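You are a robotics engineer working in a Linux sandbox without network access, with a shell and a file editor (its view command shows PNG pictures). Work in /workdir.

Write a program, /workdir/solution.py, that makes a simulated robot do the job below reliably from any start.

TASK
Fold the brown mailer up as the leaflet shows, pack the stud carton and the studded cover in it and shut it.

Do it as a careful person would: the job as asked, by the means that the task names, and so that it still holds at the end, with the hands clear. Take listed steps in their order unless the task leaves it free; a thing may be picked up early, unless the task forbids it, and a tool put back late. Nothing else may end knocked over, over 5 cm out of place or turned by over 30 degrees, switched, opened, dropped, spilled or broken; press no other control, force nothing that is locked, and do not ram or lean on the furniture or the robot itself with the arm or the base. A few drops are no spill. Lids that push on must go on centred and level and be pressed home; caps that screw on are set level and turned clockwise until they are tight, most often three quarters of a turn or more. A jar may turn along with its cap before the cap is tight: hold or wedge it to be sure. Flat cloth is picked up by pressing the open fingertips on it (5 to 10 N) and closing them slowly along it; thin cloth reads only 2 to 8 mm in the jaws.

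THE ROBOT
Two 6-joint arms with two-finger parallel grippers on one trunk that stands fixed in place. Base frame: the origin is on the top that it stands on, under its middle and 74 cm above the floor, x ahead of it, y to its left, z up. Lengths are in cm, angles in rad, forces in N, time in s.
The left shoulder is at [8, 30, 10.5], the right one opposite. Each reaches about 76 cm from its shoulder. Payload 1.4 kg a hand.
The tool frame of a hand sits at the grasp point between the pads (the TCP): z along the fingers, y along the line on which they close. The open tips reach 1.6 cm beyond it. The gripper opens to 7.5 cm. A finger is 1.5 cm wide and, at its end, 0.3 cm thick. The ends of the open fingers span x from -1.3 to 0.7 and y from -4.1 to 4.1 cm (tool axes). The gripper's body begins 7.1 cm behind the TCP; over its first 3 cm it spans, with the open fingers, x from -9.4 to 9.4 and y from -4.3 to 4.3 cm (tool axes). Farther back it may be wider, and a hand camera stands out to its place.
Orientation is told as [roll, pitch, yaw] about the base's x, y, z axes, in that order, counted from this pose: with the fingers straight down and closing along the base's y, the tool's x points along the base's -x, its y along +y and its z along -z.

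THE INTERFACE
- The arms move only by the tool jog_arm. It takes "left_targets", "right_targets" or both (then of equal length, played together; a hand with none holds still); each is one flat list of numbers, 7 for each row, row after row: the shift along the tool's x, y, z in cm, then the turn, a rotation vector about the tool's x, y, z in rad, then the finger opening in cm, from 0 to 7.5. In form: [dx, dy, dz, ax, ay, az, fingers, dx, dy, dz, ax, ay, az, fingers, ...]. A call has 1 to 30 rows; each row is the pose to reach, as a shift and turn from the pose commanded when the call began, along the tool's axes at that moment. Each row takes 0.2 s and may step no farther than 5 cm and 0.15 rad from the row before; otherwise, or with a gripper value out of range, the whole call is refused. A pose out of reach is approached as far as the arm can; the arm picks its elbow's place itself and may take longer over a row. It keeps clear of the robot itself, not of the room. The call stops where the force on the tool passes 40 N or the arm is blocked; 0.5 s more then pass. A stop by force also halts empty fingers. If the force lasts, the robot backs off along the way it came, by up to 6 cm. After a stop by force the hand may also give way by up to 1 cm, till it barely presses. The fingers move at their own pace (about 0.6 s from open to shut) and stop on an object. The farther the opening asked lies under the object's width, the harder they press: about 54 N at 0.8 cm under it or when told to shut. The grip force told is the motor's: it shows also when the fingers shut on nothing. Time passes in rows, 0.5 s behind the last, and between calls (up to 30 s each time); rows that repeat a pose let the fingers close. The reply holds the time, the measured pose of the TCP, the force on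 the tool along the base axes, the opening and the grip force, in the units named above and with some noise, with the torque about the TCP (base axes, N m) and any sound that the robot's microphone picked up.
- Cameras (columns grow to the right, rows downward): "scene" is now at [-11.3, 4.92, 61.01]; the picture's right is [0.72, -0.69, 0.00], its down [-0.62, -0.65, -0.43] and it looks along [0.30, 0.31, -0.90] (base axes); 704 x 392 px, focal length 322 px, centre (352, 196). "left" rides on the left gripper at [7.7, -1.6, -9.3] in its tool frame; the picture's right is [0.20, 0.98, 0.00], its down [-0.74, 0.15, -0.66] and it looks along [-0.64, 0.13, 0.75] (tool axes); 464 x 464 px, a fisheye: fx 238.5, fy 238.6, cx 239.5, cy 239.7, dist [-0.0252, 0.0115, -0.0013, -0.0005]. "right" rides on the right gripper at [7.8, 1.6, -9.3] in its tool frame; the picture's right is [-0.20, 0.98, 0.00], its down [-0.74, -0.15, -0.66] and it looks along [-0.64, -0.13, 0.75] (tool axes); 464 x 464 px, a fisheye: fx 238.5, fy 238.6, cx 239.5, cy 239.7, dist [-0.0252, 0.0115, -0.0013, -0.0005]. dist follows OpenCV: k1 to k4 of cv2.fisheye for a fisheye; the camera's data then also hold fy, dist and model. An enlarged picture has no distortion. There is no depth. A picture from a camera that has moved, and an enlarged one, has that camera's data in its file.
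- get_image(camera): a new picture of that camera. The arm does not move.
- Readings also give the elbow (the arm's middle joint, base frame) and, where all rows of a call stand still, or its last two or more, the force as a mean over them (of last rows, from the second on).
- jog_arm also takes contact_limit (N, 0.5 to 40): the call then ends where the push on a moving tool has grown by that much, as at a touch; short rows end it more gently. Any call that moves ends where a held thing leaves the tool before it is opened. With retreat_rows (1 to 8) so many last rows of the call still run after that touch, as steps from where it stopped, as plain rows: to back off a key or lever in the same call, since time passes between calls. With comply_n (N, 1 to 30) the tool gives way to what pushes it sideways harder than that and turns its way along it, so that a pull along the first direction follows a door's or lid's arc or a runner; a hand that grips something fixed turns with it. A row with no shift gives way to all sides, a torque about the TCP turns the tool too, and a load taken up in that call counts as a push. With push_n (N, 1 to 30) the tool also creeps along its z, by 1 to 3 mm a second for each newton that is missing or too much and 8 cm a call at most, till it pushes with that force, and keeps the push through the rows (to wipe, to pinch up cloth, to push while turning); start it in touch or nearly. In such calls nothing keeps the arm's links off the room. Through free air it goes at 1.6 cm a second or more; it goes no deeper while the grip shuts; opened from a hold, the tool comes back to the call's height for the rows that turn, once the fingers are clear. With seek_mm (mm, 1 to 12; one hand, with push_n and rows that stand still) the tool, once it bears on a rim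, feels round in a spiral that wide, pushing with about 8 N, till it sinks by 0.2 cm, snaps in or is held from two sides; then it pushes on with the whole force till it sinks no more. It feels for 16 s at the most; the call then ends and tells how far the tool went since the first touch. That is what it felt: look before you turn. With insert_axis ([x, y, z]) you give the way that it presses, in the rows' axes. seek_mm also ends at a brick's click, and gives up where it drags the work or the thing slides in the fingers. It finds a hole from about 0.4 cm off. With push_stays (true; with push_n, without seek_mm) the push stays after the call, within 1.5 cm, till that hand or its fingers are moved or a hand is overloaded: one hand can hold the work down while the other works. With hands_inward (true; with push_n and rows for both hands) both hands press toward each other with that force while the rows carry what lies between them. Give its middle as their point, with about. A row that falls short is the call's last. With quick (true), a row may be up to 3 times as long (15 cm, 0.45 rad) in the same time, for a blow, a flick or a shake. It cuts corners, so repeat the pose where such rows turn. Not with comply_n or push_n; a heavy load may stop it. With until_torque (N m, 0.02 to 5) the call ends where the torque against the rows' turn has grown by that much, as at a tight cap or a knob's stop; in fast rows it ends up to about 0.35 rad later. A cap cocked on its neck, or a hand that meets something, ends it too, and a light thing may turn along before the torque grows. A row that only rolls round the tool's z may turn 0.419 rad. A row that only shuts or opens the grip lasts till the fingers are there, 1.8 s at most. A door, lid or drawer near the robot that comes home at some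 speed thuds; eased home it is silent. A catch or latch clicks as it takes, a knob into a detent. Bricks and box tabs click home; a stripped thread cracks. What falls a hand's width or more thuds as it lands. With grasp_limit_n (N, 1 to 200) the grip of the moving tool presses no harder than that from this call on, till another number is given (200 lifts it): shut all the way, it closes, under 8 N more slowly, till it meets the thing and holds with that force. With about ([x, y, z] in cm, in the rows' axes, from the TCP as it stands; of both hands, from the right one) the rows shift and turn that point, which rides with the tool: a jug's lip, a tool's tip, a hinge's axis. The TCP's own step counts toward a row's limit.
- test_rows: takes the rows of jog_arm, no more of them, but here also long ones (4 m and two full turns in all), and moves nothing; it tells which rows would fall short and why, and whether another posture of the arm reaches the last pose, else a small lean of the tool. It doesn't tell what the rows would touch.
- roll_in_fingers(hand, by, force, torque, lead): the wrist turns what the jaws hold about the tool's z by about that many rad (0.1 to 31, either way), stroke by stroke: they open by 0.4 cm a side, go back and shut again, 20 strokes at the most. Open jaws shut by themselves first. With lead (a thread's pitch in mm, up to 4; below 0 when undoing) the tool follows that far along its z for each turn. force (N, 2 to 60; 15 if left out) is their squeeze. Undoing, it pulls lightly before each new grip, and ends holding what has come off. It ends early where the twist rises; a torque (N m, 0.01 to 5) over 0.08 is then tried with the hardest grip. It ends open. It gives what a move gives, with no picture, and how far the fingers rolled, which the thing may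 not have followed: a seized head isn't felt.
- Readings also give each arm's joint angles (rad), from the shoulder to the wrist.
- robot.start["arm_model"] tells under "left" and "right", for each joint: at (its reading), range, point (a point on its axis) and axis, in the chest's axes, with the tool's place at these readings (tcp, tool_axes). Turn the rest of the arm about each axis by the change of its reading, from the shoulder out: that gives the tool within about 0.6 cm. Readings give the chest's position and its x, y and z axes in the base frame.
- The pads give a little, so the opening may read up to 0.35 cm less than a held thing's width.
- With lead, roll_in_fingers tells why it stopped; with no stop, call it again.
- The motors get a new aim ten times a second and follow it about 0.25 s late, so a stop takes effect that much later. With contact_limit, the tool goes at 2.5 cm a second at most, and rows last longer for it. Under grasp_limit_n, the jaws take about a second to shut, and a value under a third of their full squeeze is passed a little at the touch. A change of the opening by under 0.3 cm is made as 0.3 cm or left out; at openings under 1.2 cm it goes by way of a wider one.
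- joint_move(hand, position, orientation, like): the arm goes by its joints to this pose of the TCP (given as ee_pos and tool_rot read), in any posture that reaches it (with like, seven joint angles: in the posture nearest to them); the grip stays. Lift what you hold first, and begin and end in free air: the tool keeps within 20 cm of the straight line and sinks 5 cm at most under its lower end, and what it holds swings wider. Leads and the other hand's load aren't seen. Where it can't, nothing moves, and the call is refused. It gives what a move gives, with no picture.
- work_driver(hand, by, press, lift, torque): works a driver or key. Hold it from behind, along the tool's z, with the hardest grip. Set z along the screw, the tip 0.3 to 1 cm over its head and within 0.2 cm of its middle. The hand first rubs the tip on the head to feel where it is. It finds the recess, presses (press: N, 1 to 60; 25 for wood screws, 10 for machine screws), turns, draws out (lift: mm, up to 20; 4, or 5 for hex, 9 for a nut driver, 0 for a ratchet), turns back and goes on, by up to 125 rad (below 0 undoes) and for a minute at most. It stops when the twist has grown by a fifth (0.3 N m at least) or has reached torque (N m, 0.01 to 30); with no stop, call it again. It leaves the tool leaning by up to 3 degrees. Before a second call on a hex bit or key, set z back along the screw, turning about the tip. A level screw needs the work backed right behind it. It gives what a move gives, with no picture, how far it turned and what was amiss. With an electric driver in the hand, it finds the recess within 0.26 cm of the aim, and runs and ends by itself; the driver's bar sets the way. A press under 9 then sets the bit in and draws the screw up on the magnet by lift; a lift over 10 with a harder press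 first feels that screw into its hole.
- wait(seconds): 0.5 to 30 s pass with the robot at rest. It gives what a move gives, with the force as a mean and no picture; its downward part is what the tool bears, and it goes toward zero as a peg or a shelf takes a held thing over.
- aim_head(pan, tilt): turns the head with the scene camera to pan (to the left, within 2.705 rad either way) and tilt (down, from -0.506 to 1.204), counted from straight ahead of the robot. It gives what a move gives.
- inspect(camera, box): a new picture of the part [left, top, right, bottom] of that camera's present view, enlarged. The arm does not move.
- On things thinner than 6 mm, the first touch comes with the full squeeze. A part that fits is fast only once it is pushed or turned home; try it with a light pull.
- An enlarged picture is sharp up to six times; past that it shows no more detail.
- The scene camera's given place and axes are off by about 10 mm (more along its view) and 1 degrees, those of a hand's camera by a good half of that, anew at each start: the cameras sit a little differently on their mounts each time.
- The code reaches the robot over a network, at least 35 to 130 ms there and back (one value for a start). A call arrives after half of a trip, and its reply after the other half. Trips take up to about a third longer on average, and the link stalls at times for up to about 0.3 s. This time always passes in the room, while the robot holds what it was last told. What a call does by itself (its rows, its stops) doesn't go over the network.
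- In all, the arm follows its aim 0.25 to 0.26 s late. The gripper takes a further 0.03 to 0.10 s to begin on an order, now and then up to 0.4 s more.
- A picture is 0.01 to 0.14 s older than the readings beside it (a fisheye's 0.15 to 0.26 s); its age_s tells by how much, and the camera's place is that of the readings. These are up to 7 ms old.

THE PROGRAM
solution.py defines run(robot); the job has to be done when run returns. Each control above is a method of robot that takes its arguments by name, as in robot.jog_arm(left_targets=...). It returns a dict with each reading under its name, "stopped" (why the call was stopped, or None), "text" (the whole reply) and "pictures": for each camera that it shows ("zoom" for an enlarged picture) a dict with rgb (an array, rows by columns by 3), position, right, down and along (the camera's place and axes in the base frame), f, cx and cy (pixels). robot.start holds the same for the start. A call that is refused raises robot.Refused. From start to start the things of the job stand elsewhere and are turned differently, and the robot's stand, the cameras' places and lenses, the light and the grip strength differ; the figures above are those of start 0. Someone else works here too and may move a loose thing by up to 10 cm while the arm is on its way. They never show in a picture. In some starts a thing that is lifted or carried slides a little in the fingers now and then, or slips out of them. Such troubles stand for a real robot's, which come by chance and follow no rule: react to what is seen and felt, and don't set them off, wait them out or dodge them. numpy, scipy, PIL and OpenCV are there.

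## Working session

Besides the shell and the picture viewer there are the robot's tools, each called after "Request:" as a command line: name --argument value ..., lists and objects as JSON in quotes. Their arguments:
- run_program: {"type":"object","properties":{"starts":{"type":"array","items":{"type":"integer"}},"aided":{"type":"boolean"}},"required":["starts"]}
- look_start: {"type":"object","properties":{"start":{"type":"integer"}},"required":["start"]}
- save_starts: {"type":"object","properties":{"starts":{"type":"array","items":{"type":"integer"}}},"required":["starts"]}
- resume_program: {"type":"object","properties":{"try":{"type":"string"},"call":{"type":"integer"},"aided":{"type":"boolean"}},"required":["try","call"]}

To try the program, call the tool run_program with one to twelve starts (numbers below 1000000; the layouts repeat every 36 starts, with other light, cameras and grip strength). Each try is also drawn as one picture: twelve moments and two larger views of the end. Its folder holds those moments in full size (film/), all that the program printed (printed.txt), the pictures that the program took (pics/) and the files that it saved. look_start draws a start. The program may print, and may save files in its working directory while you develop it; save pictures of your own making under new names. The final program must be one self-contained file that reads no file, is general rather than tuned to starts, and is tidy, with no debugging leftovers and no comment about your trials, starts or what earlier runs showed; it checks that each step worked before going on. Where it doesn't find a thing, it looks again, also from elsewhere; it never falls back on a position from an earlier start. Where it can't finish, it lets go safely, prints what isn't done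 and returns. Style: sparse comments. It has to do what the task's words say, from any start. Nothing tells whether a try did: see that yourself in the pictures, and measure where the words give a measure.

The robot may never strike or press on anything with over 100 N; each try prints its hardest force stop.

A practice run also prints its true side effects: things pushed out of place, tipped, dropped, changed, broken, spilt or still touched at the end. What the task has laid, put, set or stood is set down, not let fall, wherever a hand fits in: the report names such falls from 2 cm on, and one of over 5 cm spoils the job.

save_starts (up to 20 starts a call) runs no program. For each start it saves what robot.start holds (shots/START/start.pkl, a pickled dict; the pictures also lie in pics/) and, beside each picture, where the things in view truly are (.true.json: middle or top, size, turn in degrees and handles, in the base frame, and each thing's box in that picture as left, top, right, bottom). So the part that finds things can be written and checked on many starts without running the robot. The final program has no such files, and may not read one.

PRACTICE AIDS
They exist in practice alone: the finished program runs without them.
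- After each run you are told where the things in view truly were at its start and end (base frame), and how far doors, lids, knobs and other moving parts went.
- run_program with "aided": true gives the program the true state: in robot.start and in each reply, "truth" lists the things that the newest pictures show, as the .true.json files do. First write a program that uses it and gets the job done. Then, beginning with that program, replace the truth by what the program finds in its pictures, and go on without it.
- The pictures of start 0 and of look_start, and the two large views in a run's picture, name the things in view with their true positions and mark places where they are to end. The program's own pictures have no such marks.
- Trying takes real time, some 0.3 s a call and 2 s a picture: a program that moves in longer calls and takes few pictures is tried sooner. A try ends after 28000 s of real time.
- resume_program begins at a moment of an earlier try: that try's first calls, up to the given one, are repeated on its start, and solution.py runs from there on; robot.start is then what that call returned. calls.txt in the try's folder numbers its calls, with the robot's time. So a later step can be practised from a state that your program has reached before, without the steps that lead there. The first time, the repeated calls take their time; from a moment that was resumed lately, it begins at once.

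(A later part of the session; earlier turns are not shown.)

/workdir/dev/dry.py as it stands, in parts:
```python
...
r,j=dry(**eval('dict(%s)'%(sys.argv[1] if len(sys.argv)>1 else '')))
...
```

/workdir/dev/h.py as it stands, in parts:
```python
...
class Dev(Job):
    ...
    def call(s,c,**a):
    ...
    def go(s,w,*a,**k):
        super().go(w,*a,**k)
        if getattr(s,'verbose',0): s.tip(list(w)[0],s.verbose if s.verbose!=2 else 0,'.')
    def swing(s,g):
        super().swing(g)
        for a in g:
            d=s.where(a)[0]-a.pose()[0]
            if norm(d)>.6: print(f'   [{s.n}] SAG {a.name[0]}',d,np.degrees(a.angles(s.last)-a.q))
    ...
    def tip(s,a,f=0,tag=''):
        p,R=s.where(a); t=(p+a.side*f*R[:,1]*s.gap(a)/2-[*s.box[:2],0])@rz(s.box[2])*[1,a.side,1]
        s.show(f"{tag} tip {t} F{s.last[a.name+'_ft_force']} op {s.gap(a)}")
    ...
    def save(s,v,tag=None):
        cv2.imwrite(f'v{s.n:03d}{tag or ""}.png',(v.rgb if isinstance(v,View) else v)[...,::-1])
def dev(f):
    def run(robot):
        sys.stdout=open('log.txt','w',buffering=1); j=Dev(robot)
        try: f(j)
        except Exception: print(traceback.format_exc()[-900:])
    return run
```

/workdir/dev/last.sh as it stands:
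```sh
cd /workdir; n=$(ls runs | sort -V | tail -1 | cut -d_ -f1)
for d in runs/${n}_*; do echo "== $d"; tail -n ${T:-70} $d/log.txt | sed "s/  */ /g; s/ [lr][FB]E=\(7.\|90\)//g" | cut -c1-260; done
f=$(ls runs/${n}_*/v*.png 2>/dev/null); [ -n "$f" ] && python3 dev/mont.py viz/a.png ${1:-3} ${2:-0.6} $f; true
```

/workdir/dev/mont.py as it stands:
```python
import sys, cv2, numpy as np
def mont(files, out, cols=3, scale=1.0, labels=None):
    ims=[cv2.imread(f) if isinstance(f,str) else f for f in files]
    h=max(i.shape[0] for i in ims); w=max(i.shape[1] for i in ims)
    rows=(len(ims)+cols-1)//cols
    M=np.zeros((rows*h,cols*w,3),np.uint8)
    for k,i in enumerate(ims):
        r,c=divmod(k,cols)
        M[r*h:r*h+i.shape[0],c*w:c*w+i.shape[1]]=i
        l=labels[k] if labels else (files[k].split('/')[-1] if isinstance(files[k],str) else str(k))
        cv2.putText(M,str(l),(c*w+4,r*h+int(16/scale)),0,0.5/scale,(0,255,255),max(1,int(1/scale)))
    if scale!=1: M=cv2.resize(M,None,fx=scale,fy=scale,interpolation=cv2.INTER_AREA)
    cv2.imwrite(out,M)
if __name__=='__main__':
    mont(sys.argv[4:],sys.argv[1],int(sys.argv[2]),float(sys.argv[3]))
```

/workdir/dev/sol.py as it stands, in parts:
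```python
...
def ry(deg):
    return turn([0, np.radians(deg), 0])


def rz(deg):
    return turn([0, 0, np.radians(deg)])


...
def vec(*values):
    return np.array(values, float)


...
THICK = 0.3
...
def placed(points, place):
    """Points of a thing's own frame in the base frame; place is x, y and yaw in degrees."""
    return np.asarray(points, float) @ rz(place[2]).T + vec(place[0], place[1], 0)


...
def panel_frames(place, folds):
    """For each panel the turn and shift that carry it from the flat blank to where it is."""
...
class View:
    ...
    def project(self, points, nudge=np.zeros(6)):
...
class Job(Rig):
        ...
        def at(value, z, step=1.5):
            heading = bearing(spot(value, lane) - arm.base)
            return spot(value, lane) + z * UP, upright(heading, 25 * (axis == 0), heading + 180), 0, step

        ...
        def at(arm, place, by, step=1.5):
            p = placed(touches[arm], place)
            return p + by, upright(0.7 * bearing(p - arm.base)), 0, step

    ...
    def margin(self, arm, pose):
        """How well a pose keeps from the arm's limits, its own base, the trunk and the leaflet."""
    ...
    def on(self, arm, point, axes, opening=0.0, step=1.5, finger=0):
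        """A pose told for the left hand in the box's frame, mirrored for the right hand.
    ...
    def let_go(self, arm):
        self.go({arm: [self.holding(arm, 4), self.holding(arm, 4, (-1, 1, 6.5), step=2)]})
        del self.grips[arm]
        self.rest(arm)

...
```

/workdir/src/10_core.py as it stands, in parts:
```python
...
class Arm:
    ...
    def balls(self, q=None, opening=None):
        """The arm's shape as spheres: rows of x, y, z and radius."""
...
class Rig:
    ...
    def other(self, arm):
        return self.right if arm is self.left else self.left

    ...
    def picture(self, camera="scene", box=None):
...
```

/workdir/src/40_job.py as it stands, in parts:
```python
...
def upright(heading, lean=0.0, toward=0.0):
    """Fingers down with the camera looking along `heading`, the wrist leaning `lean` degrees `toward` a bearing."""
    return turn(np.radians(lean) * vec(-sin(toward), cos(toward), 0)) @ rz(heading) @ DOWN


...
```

```bash
cd /workdir; sed 's/  */ /g; s/moved \[[^]]*\]//; s/\[ /[/g' runs/076_start4/log.txt | cut -c1-240 | tail -30; ls runs/077_start4 runs/077_start4/film
```

```text
[310] rolled box [26.9 6.8 8. ] tilt 11 FW=88 BW=90 lFE=90 rFE=70 lBE=90 rBE=74 lOW=90 lWT=80 lIW=100
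[311] . tip [-0.92 21.26 1.11] F[3.3, -1.5, -1.2] op 0.0 box [26.9 6.8 8. ] tilt 11 FW=88 BW=90 lFE=90 rFE=70 lBE=90 rBE=74 lOW=90 lWT=80 lIW=100
[312] . tip [-0.78 19.85 3.59] F[2.2, -1.5, -0.7] op 0.0 box [27. 6.7 9. ] tilt 1 FW=88 BW=90 lFE=90 rFE=70 lBE=90 rBE=74 lOW=90 rOW=14 lWT=81 rWT=12 lIW=100 rIW=11
[312] under tip [-0.78 19.85 3.59] F[2.2, -1.5, -0.7] op 0.0 box [27. 6.7 9. ] tilt 1 FW=88 BW=90 lFE=90 rFE=70 lBE=90 rBE=74 lOW=90 rOW=14 lWT=81 rWT=12 lIW=100 rIW=11
[313] . tip [-0.75 19.95 3.83] F[2.7, -4.3, -2.8] op 3.28 box [27.1 6.6 9. ] tilt 2 FW=88 BW=90 lFE=90 rFE=71 lBE=90 rBE=75 lOW=90 rOW=14 lWT=81 rWT=44 lIW=99 rIW=14
[314] . tip [-0.88 16.75 5.57] F[4.9, -2.1, 1.2] op 5.42 box [27.1 7.2 9. ] FW=88 BW=90 lFE=90 rFE=71 lBE=90 rBE=75 lOW=90 rOW=8 lWT=80 rWT=67 lIW=100 rIW=8
[315] . tip [-0.78 14.11 4.85] F[2.0, -2.7, 0.6] op 6.05 box [27.1 7.3 9. ] FW=88 BW=90 lFE=90 rFE=71 lBE=90 rBE=75 lOW=90 rOW=10 lWT=80 rWT=100 lIW=100 rIW=10
[316] . tip [-0.56 11.4 4.8 ] F[3.5, -1.6, 0.5] op 6.03 box [27.1 7.4 10. ] FW=88 BW=90 lFE=90 rFE=80 lBE=90 rBE=80 lOW=90 rOW=7 lWT=80 rWT=128 lIW=100 rIW=9
[316] up tip [-0.56 11.4 4.8 ] F[3.5, -1.6, 0.5] op 6.03 box [27.1 7.4 10. ] FW=88 BW=90 lFE=90 rFE=80 lBE=90 rBE=80 lOW=90 rOW=7 lWT=80 rWT=128 lIW=100 rIW=9
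[317] . tip [-0.49 11.16 4.63] F[-2.5, -2.7, -0.9] op 5.74 box [27.1 7.4 10. ] FW=88 BW=90 lFE=90 rFE=79 lBE=90 rBE=79 lOW=90 rOW=3 lWT=80 rWT=131 lIW=100 rIW=8
[317] caged tip [-0.49 11.16 4.63] F[-2.5, -2.7, -0.9] op 5.74 box [27.1 7.4 10. ] FW=88 BW=90 lFE=90 rFE=79 lBE=90 rBE=79 lOW=90 rOW=3 lWT=80 rWT=131 lIW=100 rIW=8
[318] . tip [-2.55 13.71 9. ] F[0.9, 1.5, -3.0] op 3.96 box [27.1 7.6 9. ] FW=88 BW=90 lFE=90 rFE=77 lBE=90 rBE=77 lOW=90 lWT=80 rWT=130 lIW=99 rIW=8
[319] free box [27.1 7.7 9. ] FW=88 BW=89 lFE=90 rFE=76 lBE=90 rBE=76 lOW=90 lWT=80 rWT=130 lIW=99 rIW=8
[320] . tip [-0.68 11.32 3.56] F[-1.5, -3.3, -0.3] op 4.73 box [27. 11.8 6. ] FW=88 BW=89 lFE=90 rFE=66 lBE=90 rBE=75 lOW=90 lWT=80 rWT=91 lIW=99 rIW=3
[320] backed tip [-0.68 11.32 3.56] F[-1.5, -3.3, -0.3] op 4.73 box [27. 11.8 6. ] FW=88 BW=89 lFE=90 rFE=66 lBE=90 rBE=75 lOW=90 lWT=80 rWT=91 lIW=99 rIW=3
[321] . tip [-0.51 11.08 1.45] F[0.7, 1.8, 1.6] op 2.36 box [26.8 12.6 5. ] FW=90 BW=89 lFE=90 rFE=34 lBE=90 rBE=75 lOW=90 lWT=80 rWT=85 lIW=99 rIW=2
[321] low tip [-0.51 11.08 1.45] F[0.7, 1.8, 1.6] op 2.36 box [26.8 12.6 5. ] FW=90 BW=89 lFE=90 rFE=34 lBE=90 rBE=75 lOW=90 lWT=80 rWT=85 lIW=99 rIW=2
[322] . tip [-0.81 10.61 1.23] F[0.5, 2.8, 0.5] op 0.2 box [25.5 12.7 9. ] FW=90 BW=89 lFE=90 rFE=55 lBE=90 rBE=74 lOW=90 lWT=80 rWT=86 lIW=99 rIW=4
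[322] squeezed tip [-0.81 10.61 1.23] F[0.5, 2.8, 0.5] op 0.2 box [25.5 12.7 9. ] FW=90 BW=89 lFE=90 rFE=55 lBE=90 rBE=74 lOW=90 lWT=80 rWT=86 lIW=99 rIW=4
Traceback (most recent call last):
 File "/workdir/dev/h.py", line 110, in run
 try: f(j)
 ~^^^
 File "solution.py", line 9, in main
 j.roll_side(j.right); j.verbose=0; j.look(); j.mark('tray')
 ~~~~~~~~~~~^^^^^^^^^
 File "/workdir/dev/sol.py", line 1276, in roll_side
 raise Lost("the inner wall was not caught")
sol.Lost: the inner wall was not caught

runs/077_start4:
calls.txt
film
film.png
log.txt
look269.pkl
look281.pkl
look284.pkl
look286.pkl
look289.pkl
look301.pkl
look303.pkl
look359.pkl
look361.pkl
pics
printed.txt
solution.py
v269L.png
v281L.png
v284L.png
v286L.png
v289L.png
v301L.png
v303L.png
v359L.png
v361L.png

runs/077_start4/film:
00_293s.png
01_326s.png
02_347s.png
03_387s.png
04_430s.png
05_457s.png
06_513s.png
07_541s.png
08_606s.png
09_674s.png
10_713s.png
11_763s.png
```

```bash
cd /workdir; cat > solution.py <<'E'
import sys; sys.path.insert(0,'/workdir/dev')
from h import *
def main(j):
    self=j; j.snap=lambda *a,**k:None
    hand=j.right; helper, at = self.other(hand), partial(self.beside, hand)
    def prop(x, y=8.5, step=0.5):
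        return self.on(helper, (x, y, 8), rz(-8) @ upright(0, 55, 90), 0, step)
    def T(tag,f=1): j.tip(hand,f,f"{tag} ff {j.last.get(hand.name+'_finger_force')} c{j.clicks}")
    self.let_go(helper)
    self.swing({helper: prop(12, 16)})
    self.go({hand: [at(11.1, 4.5, 12, 5.6, 0.5), at(11.1, 3.5, 0, 4.7, 0.5)]}); T('backed')
    self.go({helper: [prop(12, step=1.5), prop(8, step=1.5), prop(6.5)]}); T('prop')
    self.go({hand: [at(11.1, 2.2, 0, 3.5, 0.3)]}); T('low')
    self.go({helper: [prop(5)]}); T('prop5')
    self.call('wait',seconds=6); T('dwelt')
    self.go({hand: [at(11.1, 1.4, 0, 2.3, 0.3)]}); T('2.3')
    self.go({hand: [at(10.5, 1.5, 0, 0, 0.3)]},hold=1); T('squeezed')
    self.go({hand: [at(10.95, 1.5, 0, 0.9, 0.5)]},hold=3); T('0.9')
    self.go({hand: [at(11.1, 1.5, 0, 1.25, 0.5)]},hold=3); T('1.25')
    self.go({hand: [at(10.95, 1.5, 0, 0.8, 0.5)]},hold=3); T('0.8')
    self.go({hand: [at(11.1, 1.5, 0, 1.25, 0.5)]},hold=3); T('1.25')
run=dev(main)
E
```

```text
(no output)
```

Request:
resume_program --try "077_start4" --call 308 --aided true

```text
start 4: the program ran to its end; ended at 652 s after 14 calls; force stops 0; side effects: spares box lid is still touched; spares box right side is still touched; spares box right inner is still touched; picture: runs/078_start4/film.png
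truly, at the start (base frame, cm): brown mailer middle [22.8, 8.7, 0.2], turned 63.0 degrees; stud carton middle [27.4, 37.9, 1.0], turned -33.0 degrees; brown mailer inside top [22.4, 8.9, 0.3], turned 63.0 degrees; studded cover middle [10.5, 47.9, 0.9], turned 165.0 degrees; brown mailer right inner wall middle [32.2, 27.0, 0.2], turned to 0.0 degrees (shut 90.0, open 0.0); brown mailer right wall top middle [30.7, 24.1, 0.2], turned to 0.0 degrees (shut 90.0, open 0.0); brown mailer right outer wall middle [29.1, 21.1, 0.2], turned to 0.0 degrees (shut 90.0, open 0.0); brown mailer right front ear middle [36.9, 16.3, 0.2], turned to -0.0 degrees (shut 90.0, open 0.0); brown mailer right back ear middle [20.7, 24.6, 0.2], turned to 0.0 degrees (shut 90.0, open 0.0); brown mailer front wall middle [31.0, 4.5, 0.2], turned to 0.0 degrees (shut 90.0, open 0.0); brown mailer left front ear middle [24.8, -7.2, 0.2], turned to -0.0 degrees (shut 90.0, open 0.0); brown mailer right lid wing middle [11.9, 27.7, 0.2], turned to 0.0 degrees (shut 90.0, open 0.0); brown mailer back wall middle [14.6, 12.9, 0.2], turned to -0.0 degrees (shut 90.0, open 0.0); brown mailer left inner wall middle [13.4, -9.7, 0.2], turned to 0.0 degrees (shut 90.0, open 0.0); brown mailer left wall top middle [14.9, -6.7, 0.2], turned to 0.0 degrees (shut 90.0, open 0.0); brown mailer left outer wall middle [16.5, -3.7, 0.2], turned to 0.0 degrees (shut 90.0, open 0.0)
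truly, at the end (base frame, cm): brown mailer middle [25.8, 9.1, 0.2], turned -70.0 degrees; stud carton middle [27.4, 37.9, 1.0], turned -33.0 degrees; brown mailer inside top [26.1, 9.2, 0.3], turned -70.0 degrees; studded cover middle [10.5, 47.9, 0.9], turned 165.0 degrees; brown mailer right wall top middle [29.4, -1.0, 6.5], turned to 34.5 degrees (shut 90.0, open 0.0); brown mailer right inner wall middle [28.8, 0.6, 4.2], turned to 115.6 degrees (shut 90.0, open 0.0); brown mailer right outer wall middle [29.5, -1.1, 3.2], turned to 89.5 degrees (shut 90.0, open 0.0); brown mailer left lid wing middle [29.4, 23.1, 12.2], turned to 1.4 degrees (shut 90.0, open 0.0); brown mailer lid middle [33.6, 11.9, 12.1], turned to 2.6 degrees (shut 90.0, open 0.0); brown mailer back wall middle [32.1, 11.4, 3.2], turned to 78.5 degrees (shut 90.0, open 0.0); brown mailer left back ear middle [25.8, 21.0, 3.5], turned to 75.5 degrees (shut 90.0, open 0.0); brown mailer right lid wing middle [37.6, 0.7, 12.2], turned to 0.8 degrees (shut 90.0, open 0.0); brown mailer front wall middle [19.8, 6.9, 3.2], turned to 86.2 degrees (shut 90.0, open 0.0); brown mailer left outer wall middle [21.3, 21.3, 2.3], turned to 45.4 degrees (shut 90.0, open 0.0); brown mailer tuck flap middle [34.8, 12.4, 20.6], turned to -0.1 degrees (shut 90.0, open 0.0); brown mailer left wall top middle [20.5, 23.4, 4.8], turned to 12.9 degrees (shut 90.0, open 0.0)
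truly, parts that move: brown mailer right inner wall turns from 90 (shut) to 0 (open) degrees: 0 at the start, 0 to 115.6 on the way, 115.6 at the end; brown mailer right wall top turns from 90 (shut) to 0 (open) degrees: 0 at the start, 0 to 52.3 on the way, 34.5 at the end; brown mailer right outer wall turns from 90 (shut) to 0 (open) degrees: 0 at the start, 0 to 92.7 on the way, 89.5 at the end; brown mailer right front ear turns from 90 (shut) to 0 (open) degrees: -0 at the start, -0 to 107.7 on the way, 89.5 at the end; brown mailer right back ear turns from 90 (shut) to 0 (open) degrees: 0 at the start, 0 to 98.9 on the way, 89.5 at the end; brown mailer front wall turns from 90 (shut) to 0 (open) degrees: 0 at the start, 0 to 90 on the way, 86.2 at the end; brown mailer left front ear turns from 90 (shut) to 0 (open) degrees: -0 at the start, -0 to 109.1 on the way, 85.7 at the end; brown mailer right lid wing turns from 90 (shut) to 0 (open) degrees: 0 at the start, 0 to 0.9 on the way, 0.8 at the end
```

```bash
cd /workdir; bash dev/last.sh | sed 's/ l[FBOW][EWT]=[0-9]*//g'
```

```text
== runs/078_start4
[312] backed ff 0.1 c0 tip [0.32 9.74 5.41] F[-1.6, -4.1, 4.1] op 4.68 box [27.1 8.4 9. ] FW=88 BW=70 rBE=94 rOW=90 rWT=32 rIW=77
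[313] prop ff 0.4 c0 tip [0.26 9.84 5.28] F[-2.0, -2.6, 4.9] op 4.7 box [25.7 8. 20. ] FW=87 BW=71 rBE=93 rOW=90 rWT=31 rIW=80 LID=5 lWG=2
[314] low ff 10.0 c0 tip [0.67 9.53 5.1 ] F[-2.9, -1.3, 13.2] op 3.64 box [25.8 8.2 20. ] FW=87 BW=71 rBE=92 rOW=90 rWT=21 rIW=98 LID=6 lWG=2
[315] prop5 ff 7.2 c0 tip [0.69 9.48 5.07] F[-4.1, -0.6, 12.0] op 3.58 box [25.6 8.2 21. ] FW=87 BW=72 rBE=92 rOW=90 rWT=21 rIW=99 LID=7 lWG=2
[316] dwelt ff 2.2 c0 tip [0.72 9.52 4.74] F[-2.0, -0.4, 10.0] op 3.53 box [25.6 8.2 21. ] FW=87 BW=74 rBE=92 rOW=90 rWT=27 rIW=100 LID=5 lWG=2
[317] 2.3 ff 34.5 c0 tip [0.85 9.14 4.69] F[-5.3, -6.1, 14.2] op 2.83 box [25.6 8.6 21. ] FW=87 BW=74 rBE=91 rOW=90 rWT=22 rIW=109 LID=4
[318] squeezed ff 50.5 c0 tip [0.9 8.84 4.69] F[-3.1, -2.6, 11.7] op 2.41 box [25.7 8.9 21. ] FW=87 BW=75 rBE=91 rOW=90 rWT=22 rIW=113 LID=4
[319] 0.9 ff 51.3 c0 tip [0.9 8.75 4.75] F[-1.9, -2.9, 12.0] op 2.21 box [25.7 8.9 21. ] FW=87 BW=76 rBE=91 rOW=90 rWT=24 rIW=114 LID=4
[320] 1.25 ff 51.3 c0 tip [0.9 8.73 4.77] F[-3.4, -6.3, 9.7] op 2.03 box [25.7 9. 20. ] FW=87 BW=77 rBE=91 rOW=90 rWT=28 rIW=115 LID=3
[321] 0.8 ff 43.6 c0 tip [0.9 8.72 4.78] F[-2.5, -3.0, 11.4] op 1.89 box [25.7 9. 20. ] FW=86 BW=78 rOW=90 rWT=31 rIW=115 LID=3
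[322] 1.25 ff 34.5 c0 tip [0.87 8.75 4.7 ] F[-2.8, -5.0, 9.0] op 1.78 box [25.8 9.1 20. ] FW=86 BW=78 rOW=90 rWT=34 rIW=116 LID=3
```

```bash
cd /workdir; sed 's/  */ /g; s/moved \[[^]]*\]//; s/\[ /[/g' runs/072_start4/log.txt | cut -c1-200 | grep -v TIGHT | head -60; grep -a "parts that move" -r runs/072_start4/* | head -2 | cut -c1-100
```

```text
[180] MARK begin raising the front wall t=293 box [28.7 -1.2 0. ] 
[184] [27.03 -0.96 -0.18] [28.5 -1.1 0. ] [-0.93 0.34 -0.87] [-1.11 0.09 -0.62] 7.1 6.2
[185] [27.03 -0.96 -0.18] [27.9 -1. -1. ] [-1.35 0.64 -0.87] [-1.68 0.09 -0.62] 5.3 6.8
[189] LOOK 0.033 err [0.2 0.04 0.6 ]  0.2s
[189] MARK square t=309 box [27.7 -1. -1. ] 
[192] LOOK 0.021 err [0.17 -0.01 0.59]  0.2s
[194] tipped box [28. -1. -1.] tilt 11 LID=-2
[195] in tip [-8.7 6.79 0.65] F[1.0, -2.1, 2.0] op 7.47 box [28. -1. -1.] tilt 11 LID=-2
[197] gripped tip [-7.85 6.89 2.19] F[1.6, -0.8, 0.1] op 0.22 box [26.7 -1.2 -2. ] tilt 8 FW=30 BW=3 LID=-2
[200] over tip [-3.78 5.66 3.63] F[-0.9, 2.0, 12.2] op 0.23 box [27.2 -1.1 -8. ] tilt 14 FW=121 BW=13 rFE=-3 rBE=2 rOW=3
[204] LOOK 0.027 err [-0.05 0.05 0.76]  FW=73/70 0.6s
[204] MARK begin creasing the front wall t=357 box [24.9 -2. -9. ] tilt 1 FW=70
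[206] LOOK 0.018 err [0.01 -0.1 0.86]  FW=73/70 0.2s
[207] held tip [-6.01 6.52 3.12] F[0.5, 0.4, 1.3] op 0.23 box [25.3 -2. -9. ] tilt 1 FW=88
[209] LOOK 0.017 err [0.06 -0.15 0.53]  FW=90/89 0.2s
[211] over tip [-3.54 6.43 2.98] F[-1.9, 0.1, 3.3] op 0.23 box [25.4 -1.9 -9. ] tilt 5 FW=142 BW=5 lFE=-12 rFE=-12
[213] LOOK 0.025 err [0.13 -0.13 0.14]  FW=89/88 0.7s
[213] MARK begin raising the back wall t=380 box [25. -1.9 -8. ] tilt 1 FW=88
[215] LOOK 0.026 err [0.23 -0.07 0.55]  FW=89/89 0.3s
[217] lifted tip [11.91 20.46 1.08] F[-2.2, 0.0, 0.9] op 5.99 box [27. -9.8 8. ] tilt 9 FW=87 rOW=2 rWT=4 rIW=3
[218] forked tip [9.17 13.53 0.91] F[6.0, 0.7, -1.5] op 5.99 box [27. -9.8 8. ] tilt 9 FW=87 rOW=2 rWT=4 rIW=3
[220] gripped tip [9.27 13.25 2.59] F[-0.2, -1.3, 0.9] op 0.2 box [27. -9. 8.] tilt 1 FW=90 lBE=36
[221] 35 box [26.4 -9.2 10. ] tilt 14 FW=104 BW=17 lBE=28
[224] (65, 22, 2.3) tip [5.72 13.75 6.29] F[2.2, 0.2, 2.7] op 0.22 box [26.6 -9. 11. ] tilt 17 FW=83 BW=46 lBE=19
[225] (90, 0, 2.6) tip [5.75 14. 6.23] F[0.8, -1.1, 2.8] op 0.22 box [26.7 -9.1 11. ] tilt 17 FW=83 BW=70 lBE=-2
[226] (115, -24, 1.6) tip [5.86 13.53 5.65] F[-3.2, 0.4, 0.2] op 0.22 box [26.8 -9.1 10. ] tilt 13 FW=83 BW=100 lBE=-25 lOW=2
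[227] (132, -24, 0.5) tip [5.2 13.56 4.55] F[4.4, 0.2, 1.3] op 0.22 box [26.4 -8.8 7. ] tilt 9 FW=83 BW=123 lBE=-22 lOW=2
[228] (148, -22, 0.3) tip [4.27 13.2 4.32] F[3.9, -2.4, 1.1] op 0.22 box [26.3 -9.2 6. ] tilt 10 FW=83 BW=138 lBE=-19 lOW=2
[234] LOOK 0.018 err [0.15 0.1 0.8 ]  FW=89/83 BW=78/78 0.7s
[234] MARK begin folding the right ears t=430 box [26.7 -8.8 4. ] FW=83 BW=78 lBE=-3
[236] LOOK 0.011 err [0.15 0.22 0.66]  FW=89/83 BW=78/78 0.3s
[237] held tip [-6.28 6.6 3.25] F[1.1, -0.4, 1.6] op 0.23 box [26.8 -8.7 5. ] FW=90 BW=75 lBE=-3
[239] LOOK 0.012 err [0.31 0.18 1.36]  FW=90/90 BW=75/74 0.3s
[242] back ear tip [4. 8.08 2.7 ] F[3.8, -1.5, 0.0] op 0.0 box [28.8 1.7 15. ] tilt 1 FW=89 BW=74 lBE=-3 rBE=129
[246] front ear tip [-2.96 8.24 2.37] F[-1.8, -2.6, -0.3] op 0.0 box [29. 2. 16.] FW=89 BW=72 rFE=123 lBE=-3 rBE=75
[249] LOOK 0.012 err [0.12 0.23 0.71]  FW=90/89 BW=73/72 rBE=77/75 1.0s
[249] MARK begin folding the left ears t=480 box [29. 2. 15.] FW=89 BW=72 rFE=71 lBE=-3 rBE=75
[252] LOOK 0.018 err [0.13 0.09 0.82]  FW=90/84 BW=72/72 0.3s
[254] LOOK 0.010 err [0.17 0.02 0.92]  FW=90/84 BW=72/72 0.3s
[255] held tip [-6.29 6.63 3.08] F[-0.9, -1.9, -0.6] op 0.22 box [29.1 2. 15. ] FW=90 BW=70 rFE=71 lBE=-3 rBE=75
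[257] LOOK 0.010 err [0.24 -0.08 -0.05]  FW=90/89 BW=71/70 0.3s
[260] back ear tip [4.11 8.15 2.86] F[2.6, 0.6, -0.2] op 0.0 box [27.7 -7.1 -9. ] FW=89 BW=73 rFE=71 lBE=129 rBE=75
[264] front ear tip [-3.11 8.28 2.36] F[-1.0, 2.2, -0.4] op 0.0 box [27.9 -7.4 -10. ] FW=88 BW=71 lFE=132 rFE=71 lBE=75 rBE=75
[267] LOOK 0.012 err [0.18 -0.02 0.87]  FW=90/88 BW=73/71 lBE=77/75 0.9s
[267] MARK end t=537 box [27.9 -7.4 -10. ] FW=88 BW=71 lFE=77 rFE=71 lBE=75 rBE=75
[269] LOOK 0.012 err [0.26 -0.1 0.71]  FW=90/88 BW=72/71 0.3s
[271] rolled box [26.2 -6.9 -7. ] tilt 11 FW=89 BW=71 lFE=77 rFE=71 lBE=75 rBE=75 rOW=10
[273] under tip [-0.68 20.63 4.06] F[1.6, 1.8, -2.6] op 0.0 box [26.5 -6.3 -8. ] tilt 1 FW=88 BW=71 lFE=77 rFE=71 lBE=75 rBE=75 lOW=19 lWT=10 lIW=9
[277] up tip [-0.75 11.58 4.37] F[0.4, 2.7, 4.1] op 5.96 box [26.6 -6.8 -8. ] tilt 1 FW=88 BW=71 lFE=90 rFE=71 lBE=95 rBE=75 lOW=90 lWT=38 lIW=14
[278] caged tip [-0.34 11.01 5.03] F[-2.7, 4.4, 0.2] op 5.63 box [26.6 -6.8 -8. ] tilt 1 FW=88 BW=71 lFE=90 rFE=71 lBE=99 rBE=75 lOW=90 lWT=53 lIW=18
[280] free box [26.7 -7. -8. ] FW=88 BW=71 lFE=90 rFE=71 lBE=99 rBE=74 lOW=90 lWT=53 lIW=16
[282] propped tip [6.66 8.58 7.78] F[2.6, -0.5, 0.4] op 0.0 box [26.4 -7.1 -9. ] FW=88 BW=85 lFE=90 rFE=71 lBE=90 rBE=74 lOW=90 lWT=55 lIW=14
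[283] backed tip [-0.25 10.51 4.36] F[0.1, 3.7, 1.9] op 4.73 box [26.4 -7.2 -9. ] FW=87 BW=85 lFE=90 rFE=71 lBE=90 rBE=74 lOW=90 lWT=94 lIW=20
[284] low tip [0.06 10.16 2.54] F[-1.4, -2.3, 4.3] op 2.25 box [26.4 -7.8 -9. ] FW=86 BW=86 lFE=90 rFE=71 lBE=90 rBE=74 lOW=90 lWT=98 lIW=61
[285] squeezed tip [0.03 9.76 2.62] F[0.4, -1.0, 3.9] op 0.86 box [26.4 -8.3 -8. ] tilt 3 FW=86 BW=87 lFE=90 rFE=71 lBE=90 rBE=74 lOW=90 lWT=71 lIW=109
Traceback (most recent call last):
 File "/workdir/dev/h.py", line 110, in run
 try: f(j)
 ~^^^
 File "solution.py", line 14, in main
```

```bash
cd /workdir; cat dev/dry.py; cat > solution.py <<'E'
import sys; sys.path.insert(0,'/workdir/dev')
from h import *
def main(j):
    self=j; j.snap=lambda *a,**k:None
    hand=j.right; helper, at = self.other(hand), partial(self.beside, hand)
    def T(tag,f=1): j.tip(hand,f,f"{tag} ff {j.last.get(hand.name+'_finger_force')} c{j.clicks}")
    def ear(angle, opening=0.0, up=0.0, step=1.0):
        R, t = panel_frames((0, 0, 0), {"back": angle, ("back ear", 1): 80})["back ear", 1]
        axes = ry(90 - angle) @ rz(-10) @ upright(0, 50, 180)
        return self.on(helper, R @ vec(9 + up, 13.6 + 0.3 * max(up, 0), THICK / 2) + t, axes, opening, step)
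    b=self.folds['back']
    print([round(self.margin(helper,p),1) for p in (ear(b,4,7),ear(b),ear(92))])
    self.let_go(helper)
    self.swing({helper: ear(b,4,7)})
    self.go({helper: [ear(b,4), ear(b,step=0.4)]},hold=2); j.tip(helper,0,'ear')
    self.go({helper: [ear(82), ear(93,up=-0.6)]},hold=2); j.tip(helper,0,'pressed')
    self.go({hand: [at(11.1, 4.5, 12, 5.6, 0.5), at(11.1, 3.5, 0, 4.7, 0.5)]}); T('backed')
    self.go({hand: [at(11.1, 2.2, 0, 3.5, 0.3)]}); T('low')
    self.call('wait',seconds=6); T('dwelt')
    self.go({hand: [at(11.1, 1.4, 0, 2.3, 0.3)]}); T('2.3')
    self.go({hand: [at(10.5, 1.5, 0, 0, 0.3)]},hold=1); T('squeezed')
    self.go({hand: [at(10.95, 1.5, 0, 0.9, 0.5)]},hold=3); T('0.9')
    self.go({hand: [at(11.1, 1.5, 0, 1.25, 0.5)]},hold=3); T('1.25')
    self.go({hand: [at(10.95, 1.5, 0, 0.8, 0.5)]},hold=3); T('0.8')
    self.go({hand: [at(11.1, 1.5, 0, 1.25, 0.5)]},hold=3); T('1.25')
run=dev(main)
E
```

```text
import sys; sys.path[:0]=['/workdir/dev','/workdir']
from fake import *
import solution
os.chdir('/tmp')
r,j=dry(**eval('dict(%s)'%(sys.argv[1] if len(sys.argv)>1 else '')))
try: solution.main(j)
finally: j.show('end')
```

Request:
resume_program --try "077_start4" --call 308 --aided true

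```text
start 4: the program ran to its end; ended at 654 s after 14 calls; force stops 0; side effects: spares box left back ear is still touched; spares box right side is still touched; spares box right inner is still touched; picture: runs/079_start4/film.png
truly, at the start (base frame, cm): brown mailer middle [22.8, 8.7, 0.2], turned 63.0 degrees; stud carton middle [27.4, 37.9, 1.0], turned -33.0 degrees; brown mailer inside top [22.4, 8.9, 0.3], turned 63.0 degrees; studded cover middle [10.5, 47.9, 0.9], turned 165.0 degrees; brown mailer right inner wall middle [32.2, 27.0, 0.2], turned to 0.0 degrees (shut 90.0, open 0.0); brown mailer right wall top middle [30.7, 24.1, 0.2], turned to 0.0 degrees (shut 90.0, open 0.0); brown mailer right outer wall middle [29.1, 21.1, 0.2], turned to 0.0 degrees (shut 90.0, open 0.0); brown mailer right front ear middle [36.9, 16.3, 0.2], turned to -0.0 degrees (shut 90.0, open 0.0); brown mailer right back ear middle [20.7, 24.6, 0.2], turned to 0.0 degrees (shut 90.0, open 0.0); brown mailer front wall middle [31.0, 4.5, 0.2], turned to 0.0 degrees (shut 90.0, open 0.0); brown mailer left front ear middle [24.8, -7.2, 0.2], turned to -0.0 degrees (shut 90.0, open 0.0); brown mailer right lid wing middle [11.9, 27.7, 0.2], turned to 0.0 degrees (shut 90.0, open 0.0); brown mailer back wall middle [14.6, 12.9, 0.2], turned to -0.0 degrees (shut 90.0, open 0.0); brown mailer left inner wall middle [13.4, -9.7, 0.2], turned to 0.0 degrees (shut 90.0, open 0.0); brown mailer left wall top middle [14.9, -6.7, 0.2], turned to 0.0 degrees (shut 90.0, open 0.0); brown mailer left outer wall middle [16.5, -3.7, 0.2], turned to 0.0 degrees (shut 90.0, open 0.0)
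truly, at the end (base frame, cm): brown mailer middle [26.9, 7.3, 0.2], turned -83.0 degrees; brown mailer inside top [27.3, 7.3, 0.3], turned -83.0 degrees; studded cover middle [10.5, 47.9, 0.9], turned 165.0 degrees; brown mailer right outer wall middle [28.1, -3.5, 3.3], turned to 89.8 degrees (shut 90.0, open 0.0); brown mailer right inner wall middle [28.0, -2.7, 3.6], turned to 109.0 degrees (shut 90.0, open 0.0); brown mailer left back ear middle [29.0, 18.5, 3.1], turned to 81.9 degrees (shut 90.0, open 0.0); brown mailer right wall top middle [28.1, -3.2, 6.4], turned to 67.4 degrees (shut 90.0, open 0.0); brown mailer right back ear middle [31.4, -2.8, 3.1], turned to 89.6 degrees (shut 90.0, open 0.0); brown mailer left outer wall middle [25.3, 21.1, 0.6], turned to 8.0 degrees (shut 90.0, open 0.0); brown mailer left front ear middle [21.9, 17.9, 3.3], turned to 76.4 degrees (shut 90.0, open 0.0); brown mailer left wall top middle [24.9, 24.4, 1.2], turned to 12.7 degrees (shut 90.0, open 0.0); brown mailer left lid wing middle [31.3, 19.8, 12.4], turned to 0.5 degrees (shut 90.0, open 0.0); brown mailer left inner wall middle [24.5, 27.4, 2.4], turned to 1.0 degrees (shut 90.0, open 0.0); brown mailer right lid wing middle [34.2, -3.9, 12.4], turned to -1.2 degrees (shut 90.0, open 0.0); brown mailer back wall middle [32.9, 8.0, 3.3], turned to 91.4 degrees (shut 90.0, open 0.0); brown mailer front wall middle [20.6, 6.5, 3.2], turned to 86.0 degrees (shut 90.0, open 0.0)
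truly, parts that move: brown mailer right inner wall turns from 90 (shut) to 0 (open) degrees: 0 at the start, 0 to 111.5 on the way, 109 at the end; brown mailer right wall top turns from 90 (shut) to 0 (open) degrees: 0 at the start, 0 to 71.1 on the way, 67.4 at the end; brown mailer right outer wall turns from 90 (shut) to 0 (open) degrees: 0 at the start, 0 to 90.4 on the way, 89.8 at the end; brown mailer right front ear turns from 90 (shut) to 0 (open) degrees: -0 at the start, -0 to 90.1 on the way, 89.6 at the end; brown mailer right back ear turns from 90 (shut) to 0 (open) degrees: 0 at the start, 0 to 98.9 on the way, 89.6 at the end; brown mailer front wall turns from 90 (shut) to 0 (open) degrees: 0 at the start, 0 to 89.3 on the way, 86 at the end; brown mailer left front ear turns from 90 (shut) to 0 (open) degrees: -0 at the start, -0 to 85.9 on the way, 76.4 at the end; brown mailer right lid wing turns from 90 (shut) to 0 (open) degrees: 0 at the start, -3 to 0.9 on the way, -1.2 at the end
```

```bash
cd /workdir; bash dev/last.sh | sed 's/ l[FOW][EWT]=[0-9]*//g'
```

```text
== runs/079_start4
[np.float64(4.0), np.float64(4.0), np.float64(3.9)]
[312] ear tip [ 4.15 11.13 3.54] F[-0.2, 0.5, 1.3] op 0.22 box [26.9 7.2 8. ] FW=89 BW=71 lBE=81 rBE=99 rOW=90 rWT=52 rIW=17
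[313] pressed tip [ 3.1 11.08 2.72] F[1.6, 0.8, 6.1] op 0.22 box [27. 7.2 7. ] FW=89 BW=92 lBE=81 rOW=90 rWT=53 rIW=16 rWG=-3
[314] backed ff 0.9 c0 tip [ 0.05 10.6 4.65] F[-1.0, -3.3, 2.6] op 4.63 box [27. 7.2 7. ] FW=87 BW=92 lBE=81 rOW=90 rWT=70 rIW=48
[315] low ff 0.8 c0 tip [ 0.22 10.66 3.23] F[-0.5, 0.7, 3.4] op 3.47 box [27. 7.3 7. ] FW=87 BW=92 lBE=81 rOW=90 rWT=70 rIW=73
[316] dwelt ff 0.6 c0 tip [ 0.18 10.68 3.17] F[-0.7, 0.5, 3.4] op 3.47 box [27. 7.2 7. ] FW=86 BW=92 lBE=81 rOW=90 rWT=71 rIW=73
[317] 2.3 ff 1.1 c0 tip [-0.03 10.58 2.06] F[1.2, 1.4, 3.8] op 2.21 box [27. 7.3 7. ] FW=86 BW=92 lBE=81 rOW=90 rWT=71 rIW=93
[318] squeezed ff 58.7 c0 tip [-0.08 10.51 1.98] F[1.5, 4.0, 3.5] op 0.85 box [27. 7.3 7. ] FW=86 BW=91 lBE=82 rOW=90 rWT=69 rIW=111
[319] 0.9 ff 3.1 c0 tip [ 0.01 10.53 2.03] F[0.2, -0.2, 0.5] op 0.95 box [27. 7.3 7. ] FW=86 BW=91 lBE=82 rOW=90 rWT=68 rIW=111
[320] 1.25 ff 0.9 c0 tip [-0.18 10.65 1.86] F[0.4, 0.3, -1.1] op 1.26 box [26.9 7.3 7. ] FW=86 BW=91 lBE=82 rOW=90 rWT=68 rIW=108
[321] 0.8 ff 11.2 c0 tip [-0.14 10.55 1.92] F[1.5, 2.9, 1.3] op 0.92 box [26.9 7.3 7. ] FW=86 BW=91 lBE=82 rOW=90 rWT=68 rIW=112
[322] 1.25 ff 0.7 c0 tip [-0.29 10.58 1.87] F[-0.7, -0.2, 0.5] op 1.22 box [26.9 7.3 7. ] FW=86 BW=91 lBE=82 rOW=90 rWT=67 rIW=109
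```

```bash
cd /workdir; grep -ao "^\[[0-9]*\]\|lOW=[0-9]*\|SAG.*" runs/079_start4/log.txt | tr '\n' ' '; ls runs/079_start4/film; python3 dev/mont.py viz/a.png 2 0.7 $(ls runs/079_start4/film/* | sed -n '3,6p')
```

```text
[312] lOW=46 [313] lOW=6 [314] lOW=6 [315] lOW=7 [316] lOW=7 [317] lOW=7 [318] lOW=8 [319] lOW=8 [320] lOW=8 [321] lOW=8 [322] lOW=8 00_615s.png
01_615s.png
02_615s.png
03_648s.png
04_648s.png
05_648s.png
06_648s.png
07_648s.png
08_648s.png
09_654s.png
10_654s.png
11_654s.png
```

View /workdir/viz/a.png

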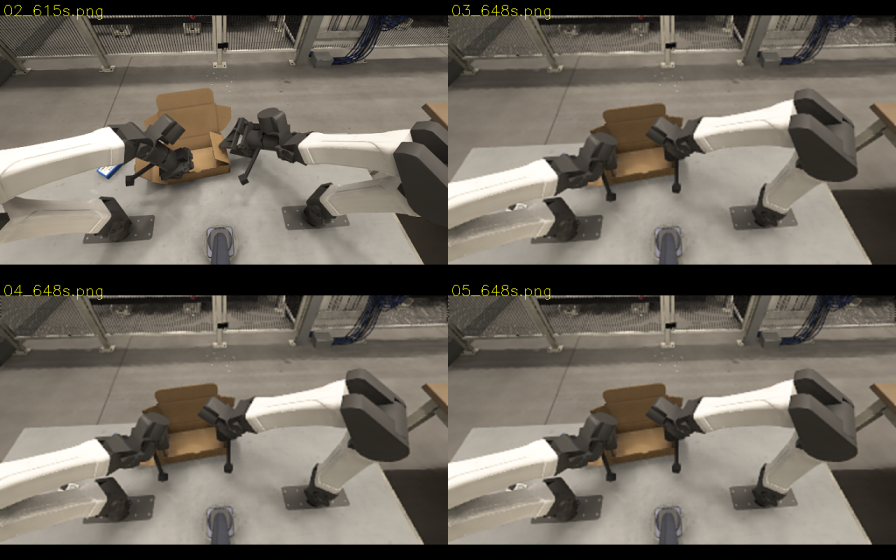

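```bash
cd /workdir; cat > solution.py <<'E'
import sys; sys.path.insert(0,'/workdir/dev')
from h import *
def main(j):
    self=j; j.snap=lambda *a,**k:None
    hand=j.right; helper, at = self.other(hand), partial(self.beside, hand)
    def T(tag,f=1): j.tip(hand,f,f"{tag} ff {j.last.get(hand.name+'_finger_force')} c{j.clicks}")
    def ear(angle, bend, opening=0.0, up=0.0, step=1.0):
        R, t = panel_frames((0, 0, 0), {"back": angle, ("back ear", 1): bend})["back ear", 1]
        axes = ry(90 - angle) @ rz(bend-90) @ upright(0, 50, 180)
        return self.on(helper, R @ vec(9 + up, 13.6 + 0.3 * max(up, 0), THICK / 2) + t, axes, opening, step)
    b=self.folds['back']
    self.let_go(helper)
    self.swing({helper: ear(b,80,4,7)})
    self.go({helper: [ear(b,80,4), ear(b,80,step=0.4)]},hold=2); j.tip(helper,0,'ear')
    self.go({helper: [ear(b,97), ear(86,97)]},hold=2); j.tip(helper,0,'86')
    self.go({hand: [at(11.1, 4.5, 12, 5.6, 0.5), at(11.1, 3.5, 0, 4.7, 0.5)]}); T('backed')
    self.go({helper: [ear(90,97,up=-0.2)]},hold=2); j.tip(helper,0,'90')
    self.go({hand: [at(11.1, 2.2, 0, 3.5, 0.3)]}); T('low')
    self.call('wait',seconds=6); T('dwelt')
    self.go({hand: [at(11.1, 1.4, 0, 2.3, 0.3)]}); T('2.3')
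    self.go({hand: [at(10.5, 1.5, 0, 0, 0.3)]},hold=1); T('squeezed')
    self.go({hand: [at(10.95, 1.5, 0, 0.9, 0.5)]},hold=3); T('0.9')
    self.go({hand: [at(11.1, 1.5, 0, 1.25, 0.5)]},hold=3); T('1.25')
    self.go({hand: [at(10.95, 1.5, 0, 0.8, 0.5)]},hold=3); T('0.8')
    self.go({hand: [at(11.1, 1.5, 0, 1.25, 0.5)]},hold=3); T('1.25')
run=dev(main)
E
```

```text
(no output)
```

Request:
resume_program --try "077_start4" --call 308 --aided true

```text
start 4: the program ran to its end; ended at 655 s after 15 calls; force stops 0; side effects: spares box left back ear is still touched; spares box right inner is still touched; picture: runs/080_start4/film.png
truly, at the start (base frame, cm): brown mailer middle [22.8, 8.7, 0.2], turned 63.0 degrees; stud carton middle [27.4, 37.9, 1.0], turned -33.0 degrees; brown mailer inside top [22.4, 8.9, 0.3], turned 63.0 degrees; studded cover middle [10.5, 47.9, 0.9], turned 165.0 degrees; brown mailer right inner wall middle [32.2, 27.0, 0.2], turned to 0.0 degrees (shut 90.0, open 0.0); brown mailer right wall top middle [30.7, 24.1, 0.2], turned to 0.0 degrees (shut 90.0, open 0.0); brown mailer right outer wall middle [29.1, 21.1, 0.2], turned to 0.0 degrees (shut 90.0, open 0.0); brown mailer right front ear middle [36.9, 16.3, 0.2], turned to -0.0 degrees (shut 90.0, open 0.0); brown mailer right back ear middle [20.7, 24.6, 0.2], turned to 0.0 degrees (shut 90.0, open 0.0); brown mailer front wall middle [31.0, 4.5, 0.2], turned to 0.0 degrees (shut 90.0, open 0.0); brown mailer left front ear middle [24.8, -7.2, 0.2], turned to -0.0 degrees (shut 90.0, open 0.0); brown mailer right lid wing middle [11.9, 27.7, 0.2], turned to 0.0 degrees (shut 90.0, open 0.0); brown mailer back wall middle [14.6, 12.9, 0.2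], turned to -0.0 degrees (shut 90.0, open 0.0); brown mailer left inner wall middle [13.4, -9.7, 0.2], turned to 0.0 degrees (shut 90.0, open 0.0); brown mailer left wall top middle [14.9, -6.7, 0.2], turned to 0.0 degrees (shut 90.0, open 0.0); brown mailer left outer wall middle [16.5, -3.7, 0.2], turned to 0.0 degrees (shut 90.0, open 0.0)
truly, at the end (base frame, cm): brown mailer middle [27.3, 7.1, 0.2], turned -80.0 degrees; brown mailer inside top [27.7, 7.2, 0.3], turned -80.0 degrees; brown mailer left back ear middle [28.8, 17.8, 3.1], turned to 95.2 degrees (shut 90.0, open 0.0); brown mailer right outer wall middle [29.2, -3.5, 3.2], turned to 89.8 degrees (shut 90.0, open 0.0); brown mailer right inner wall middle [29.1, -2.8, 3.5], turned to 108.3 degrees (shut 90.0, open 0.0); brown mailer right wall top middle [29.2, -3.2, 6.4], turned to 69.6 degrees (shut 90.0, open 0.0); brown mailer left outer wall middle [25.0, 19.9, 2.4], turned to 46.3 degrees (shut 90.0, open 0.0); brown mailer right back ear middle [32.5, -2.6, 3.1], turned to 89.6 degrees (shut 90.0, open 0.0); brown mailer left wall top middle [24.6, 22.1, 4.9], turned to 13.1 degrees (shut 90.0, open 0.0); brown mailer left front ear middle [21.8, 17.1, 3.3], turned to 82.8 degrees (shut 90.0, open 0.0); brown mailer left inner wall middle [24.3, 23.7, 7.8], turned to 1.2 degrees (shut 90.0, open 0.0); brown mailer left lid wing middle [31.3, 20.0, 12.4], turned to 0.5 degrees (shut 90.0, open 0.0); brown mailer back wall middle [33.4, 8.2, 3.2], turned to 89.8 degrees (shut 90.0, open 0.0); brown mailer front wall middle [21.0, 6.0, 3.2], turned to 86.0 degrees (shut 90.0, open 0.0); brown mailer right lid wing middle [35.6, -3.5, 12.4], turned to 0.8 degrees (shut 90.0, open 0.0); brown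 mailer lid middle [33.5, 8.3, 12.3], turned to -0.6 degrees (shut 90.0, open 0.0)
truly, parts that move: brown mailer right inner wall turns from 90 (shut) to 0 (open) degrees: 0 at the start, 0 to 110.2 on the way, 108.3 at the end; brown mailer right wall top turns from 90 (shut) to 0 (open) degrees: 0 at the start, 0 to 99.3 on the way, 69.6 at the end; brown mailer right outer wall turns from 90 (shut) to 0 (open) degrees: 0 at the start, 0 to 90.4 on the way, 89.8 at the end; brown mailer right front ear turns from 90 (shut) to 0 (open) degrees: -0 at the start, -0 to 90.1 on the way, 89.6 at the end; brown mailer right back ear turns from 90 (shut) to 0 (open) degrees: 0 at the start, 0 to 98.9 on the way, 89.6 at the end; brown mailer front wall turns from 90 (shut) to 0 (open) degrees: 0 at the start, 0 to 89.3 on the way, 86 at the end; brown mailer left front ear turns from 90 (shut) to 0 (open) degrees: -0 at the start, -0 to 85.9 on the way, 82.8 at the end; brown mailer right lid wing turns from 90 (shut) to 0 (open) degrees: 0 at the start, 0 to 0.9 on the way, 0.8 at the end
```

```bash
cd /workdir; bash dev/last.sh | sed 's/ l[FW][ET]=[0-9]*//g'
```

```text
== runs/080_start4
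[312] ear tip [ 4.15 11.13 3.54] F[-0.2, 0.5, 1.3] op 0.22 box [26.9 7.2 8. ] FW=89 BW=71 lBE=81 rBE=99 lOW=46 rOW=90 rWT=52 rIW=17
[313] 86 tip [ 3.1 10.39 3.07] F[2.0, -0.1, 0.6] op 0.22 box [26.8 7.3 8. ] FW=89 BW=85 lBE=97 lOW=46 rOW=90 rWT=53 rIW=16
 [314] TIGHT arms -1.1 trunk 7.0 own 11.9
[314] backed ff 1.0 c0 tip [-0.13 10.44 4.45] F[-1.2, -3.0, 2.0] op 4.61 box [26.8 7.3 8. ] FW=87 BW=85 lBE=97 lOW=46 rOW=90 rWT=96 rIW=20
 [315] TIGHT arms -0.9 trunk 7.0 own 10.8
[315] 90 tip [ 2.97 10.37 2.85] F[0.8, 0.2, 1.1] op 0.22 box [26.9 7.3 8. ] FW=87 BW=85 lBE=97 lOW=46 rOW=90 rWT=99 rIW=18
 [316] TIGHT arms -0.9 trunk 7.0 own 10.8
[316] low ff 0.7 c0 tip [ 0.15 10.53 3.15] F[-0.9, 1.8, 4.0] op 3.46 box [26.9 7.3 8. ] FW=87 BW=90 lBE=97 lOW=46 rOW=90 rWT=99 rIW=42
[317] dwelt ff 0.6 c0 tip [ 0.08 10.57 2.99] F[-0.1, 1.3, 4.4] op 3.46 box [26.9 7.3 8. ] FW=87 BW=90 lBE=97 lOW=46 rOW=90 rWT=99 rIW=43
 [318] TIGHT arms -0.6 trunk 7.2 own 10.8
[318] 2.3 ff 3.1 c0 tip [ 0.08 10.52 2.53] F[-1.1, 2.3, 6.6] op 2.34 box [26.9 7.4 8. ] FW=87 BW=90 lBE=97 lOW=46 rOW=90 rWT=99 rIW=60
 [319] TIGHT arms -0.0 trunk 7.4 own 10.8
[319] squeezed ff 58.9 c0 tip [ 0.08 10.36 2.63] F[0.9, 3.7, 6.2] op 0.85 box [26.9 7.5 8. ] FW=87 BW=90 lBE=98 lOW=46 rOW=90 rWT=70 rIW=110
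 [320] TIGHT arms 0.4 trunk 7.5 own 10.8
[320] 0.9 ff 6.5 c0 tip [-0.33 10.65 1.97] F[-0.3, 0.5, 1.4] op 1.01 box [26.9 7.3 8. ] FW=87 BW=90 lBE=97 lOW=46 rOW=90 rWT=69 rIW=109
 [321] TIGHT arms 0.4 trunk 7.5 own 10.8
[321] 1.25 ff 0.1 c0 tip [-0.55 10.95 1.83] F[0.0, 0.0, -0.3] op 1.3 box [27.3 7.1 10. ] FW=86 BW=90 lBE=95 lOW=46 rOW=90 rWT=70 rIW=109
 [322] TIGHT arms 0.5 trunk 7.5 own 10.8
[322] 0.8 ff 8.2 c0 tip [-0.62 10.82 1.82] F[0.1, 0.4, 2.2] op 0.94 box [27.3 7.2 10. ] FW=86 BW=90 lBE=95 lOW=46 rOW=90 rWT=70 rIW=110
 [323] TIGHT arms 0.4 trunk 7.5 own 10.8
[323] 1.25 ff 0.1 c0 tip [-0.7 10.91 1.66] F[-0.9, -2.8, -0.1] op 1.24 box [27.3 7.1 10. ] FW=86 BW=90 lBE=95 lOW=46 rOW=90 rWT=70 rIW=108
```

```bash
cd /workdir; cat > solution.py <<'E'
import sys; sys.path.insert(0,'/workdir/dev')
from h import *
def main(j):
    self=j
    hand=j.right; helper, at = self.other(hand), partial(self.beside, hand)
    def T(tag,f=1): j.tip(hand,f,f"{tag} ff {j.last.get(hand.name+'_finger_force')} c{j.clicks}")
    L,R=j.left.balls(),j.right.balls(); D=cdist(L[:,:3],R[:,:3])-L[:,3:]-R[:,3]; a,b=np.unravel_index(D.argmin(),D.shape); print(a,b,len(L),L[a],R[b])
    for w in (1.7,2.5,4):
        self.go({hand: [at(11.1, 1.5, 0, w, 0.5)]},hold=3); T(w)
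    self.call('wait',seconds=4); T('wait')
    v=j.picture('left'); j.save(v)
    q=v.project(placed((0,-10.2,1),j.box)); j.save(j.picture('left',box=np.clip([q[0]-70,q[1]-70,q[0]+70,q[1]+70],0,464)))
    if j.T['rIW']['now']>95:
        self.go({hand: [at(11.5, 1.5, 0, 4, 0.5), at(11.5,10,0,4)]}); T('out')
        def top(z,step=1.5): return self.on(hand,(-1,10.5,z),upright(-90),5.5,step)
        self.swing({hand: top(10)})
        for z in (6.5,5.5,4.5,3.5):
            self.go({hand:[top(z,0.4)]}); T(z,0)
run=dev(main)
E
```

```text
(no output)
```

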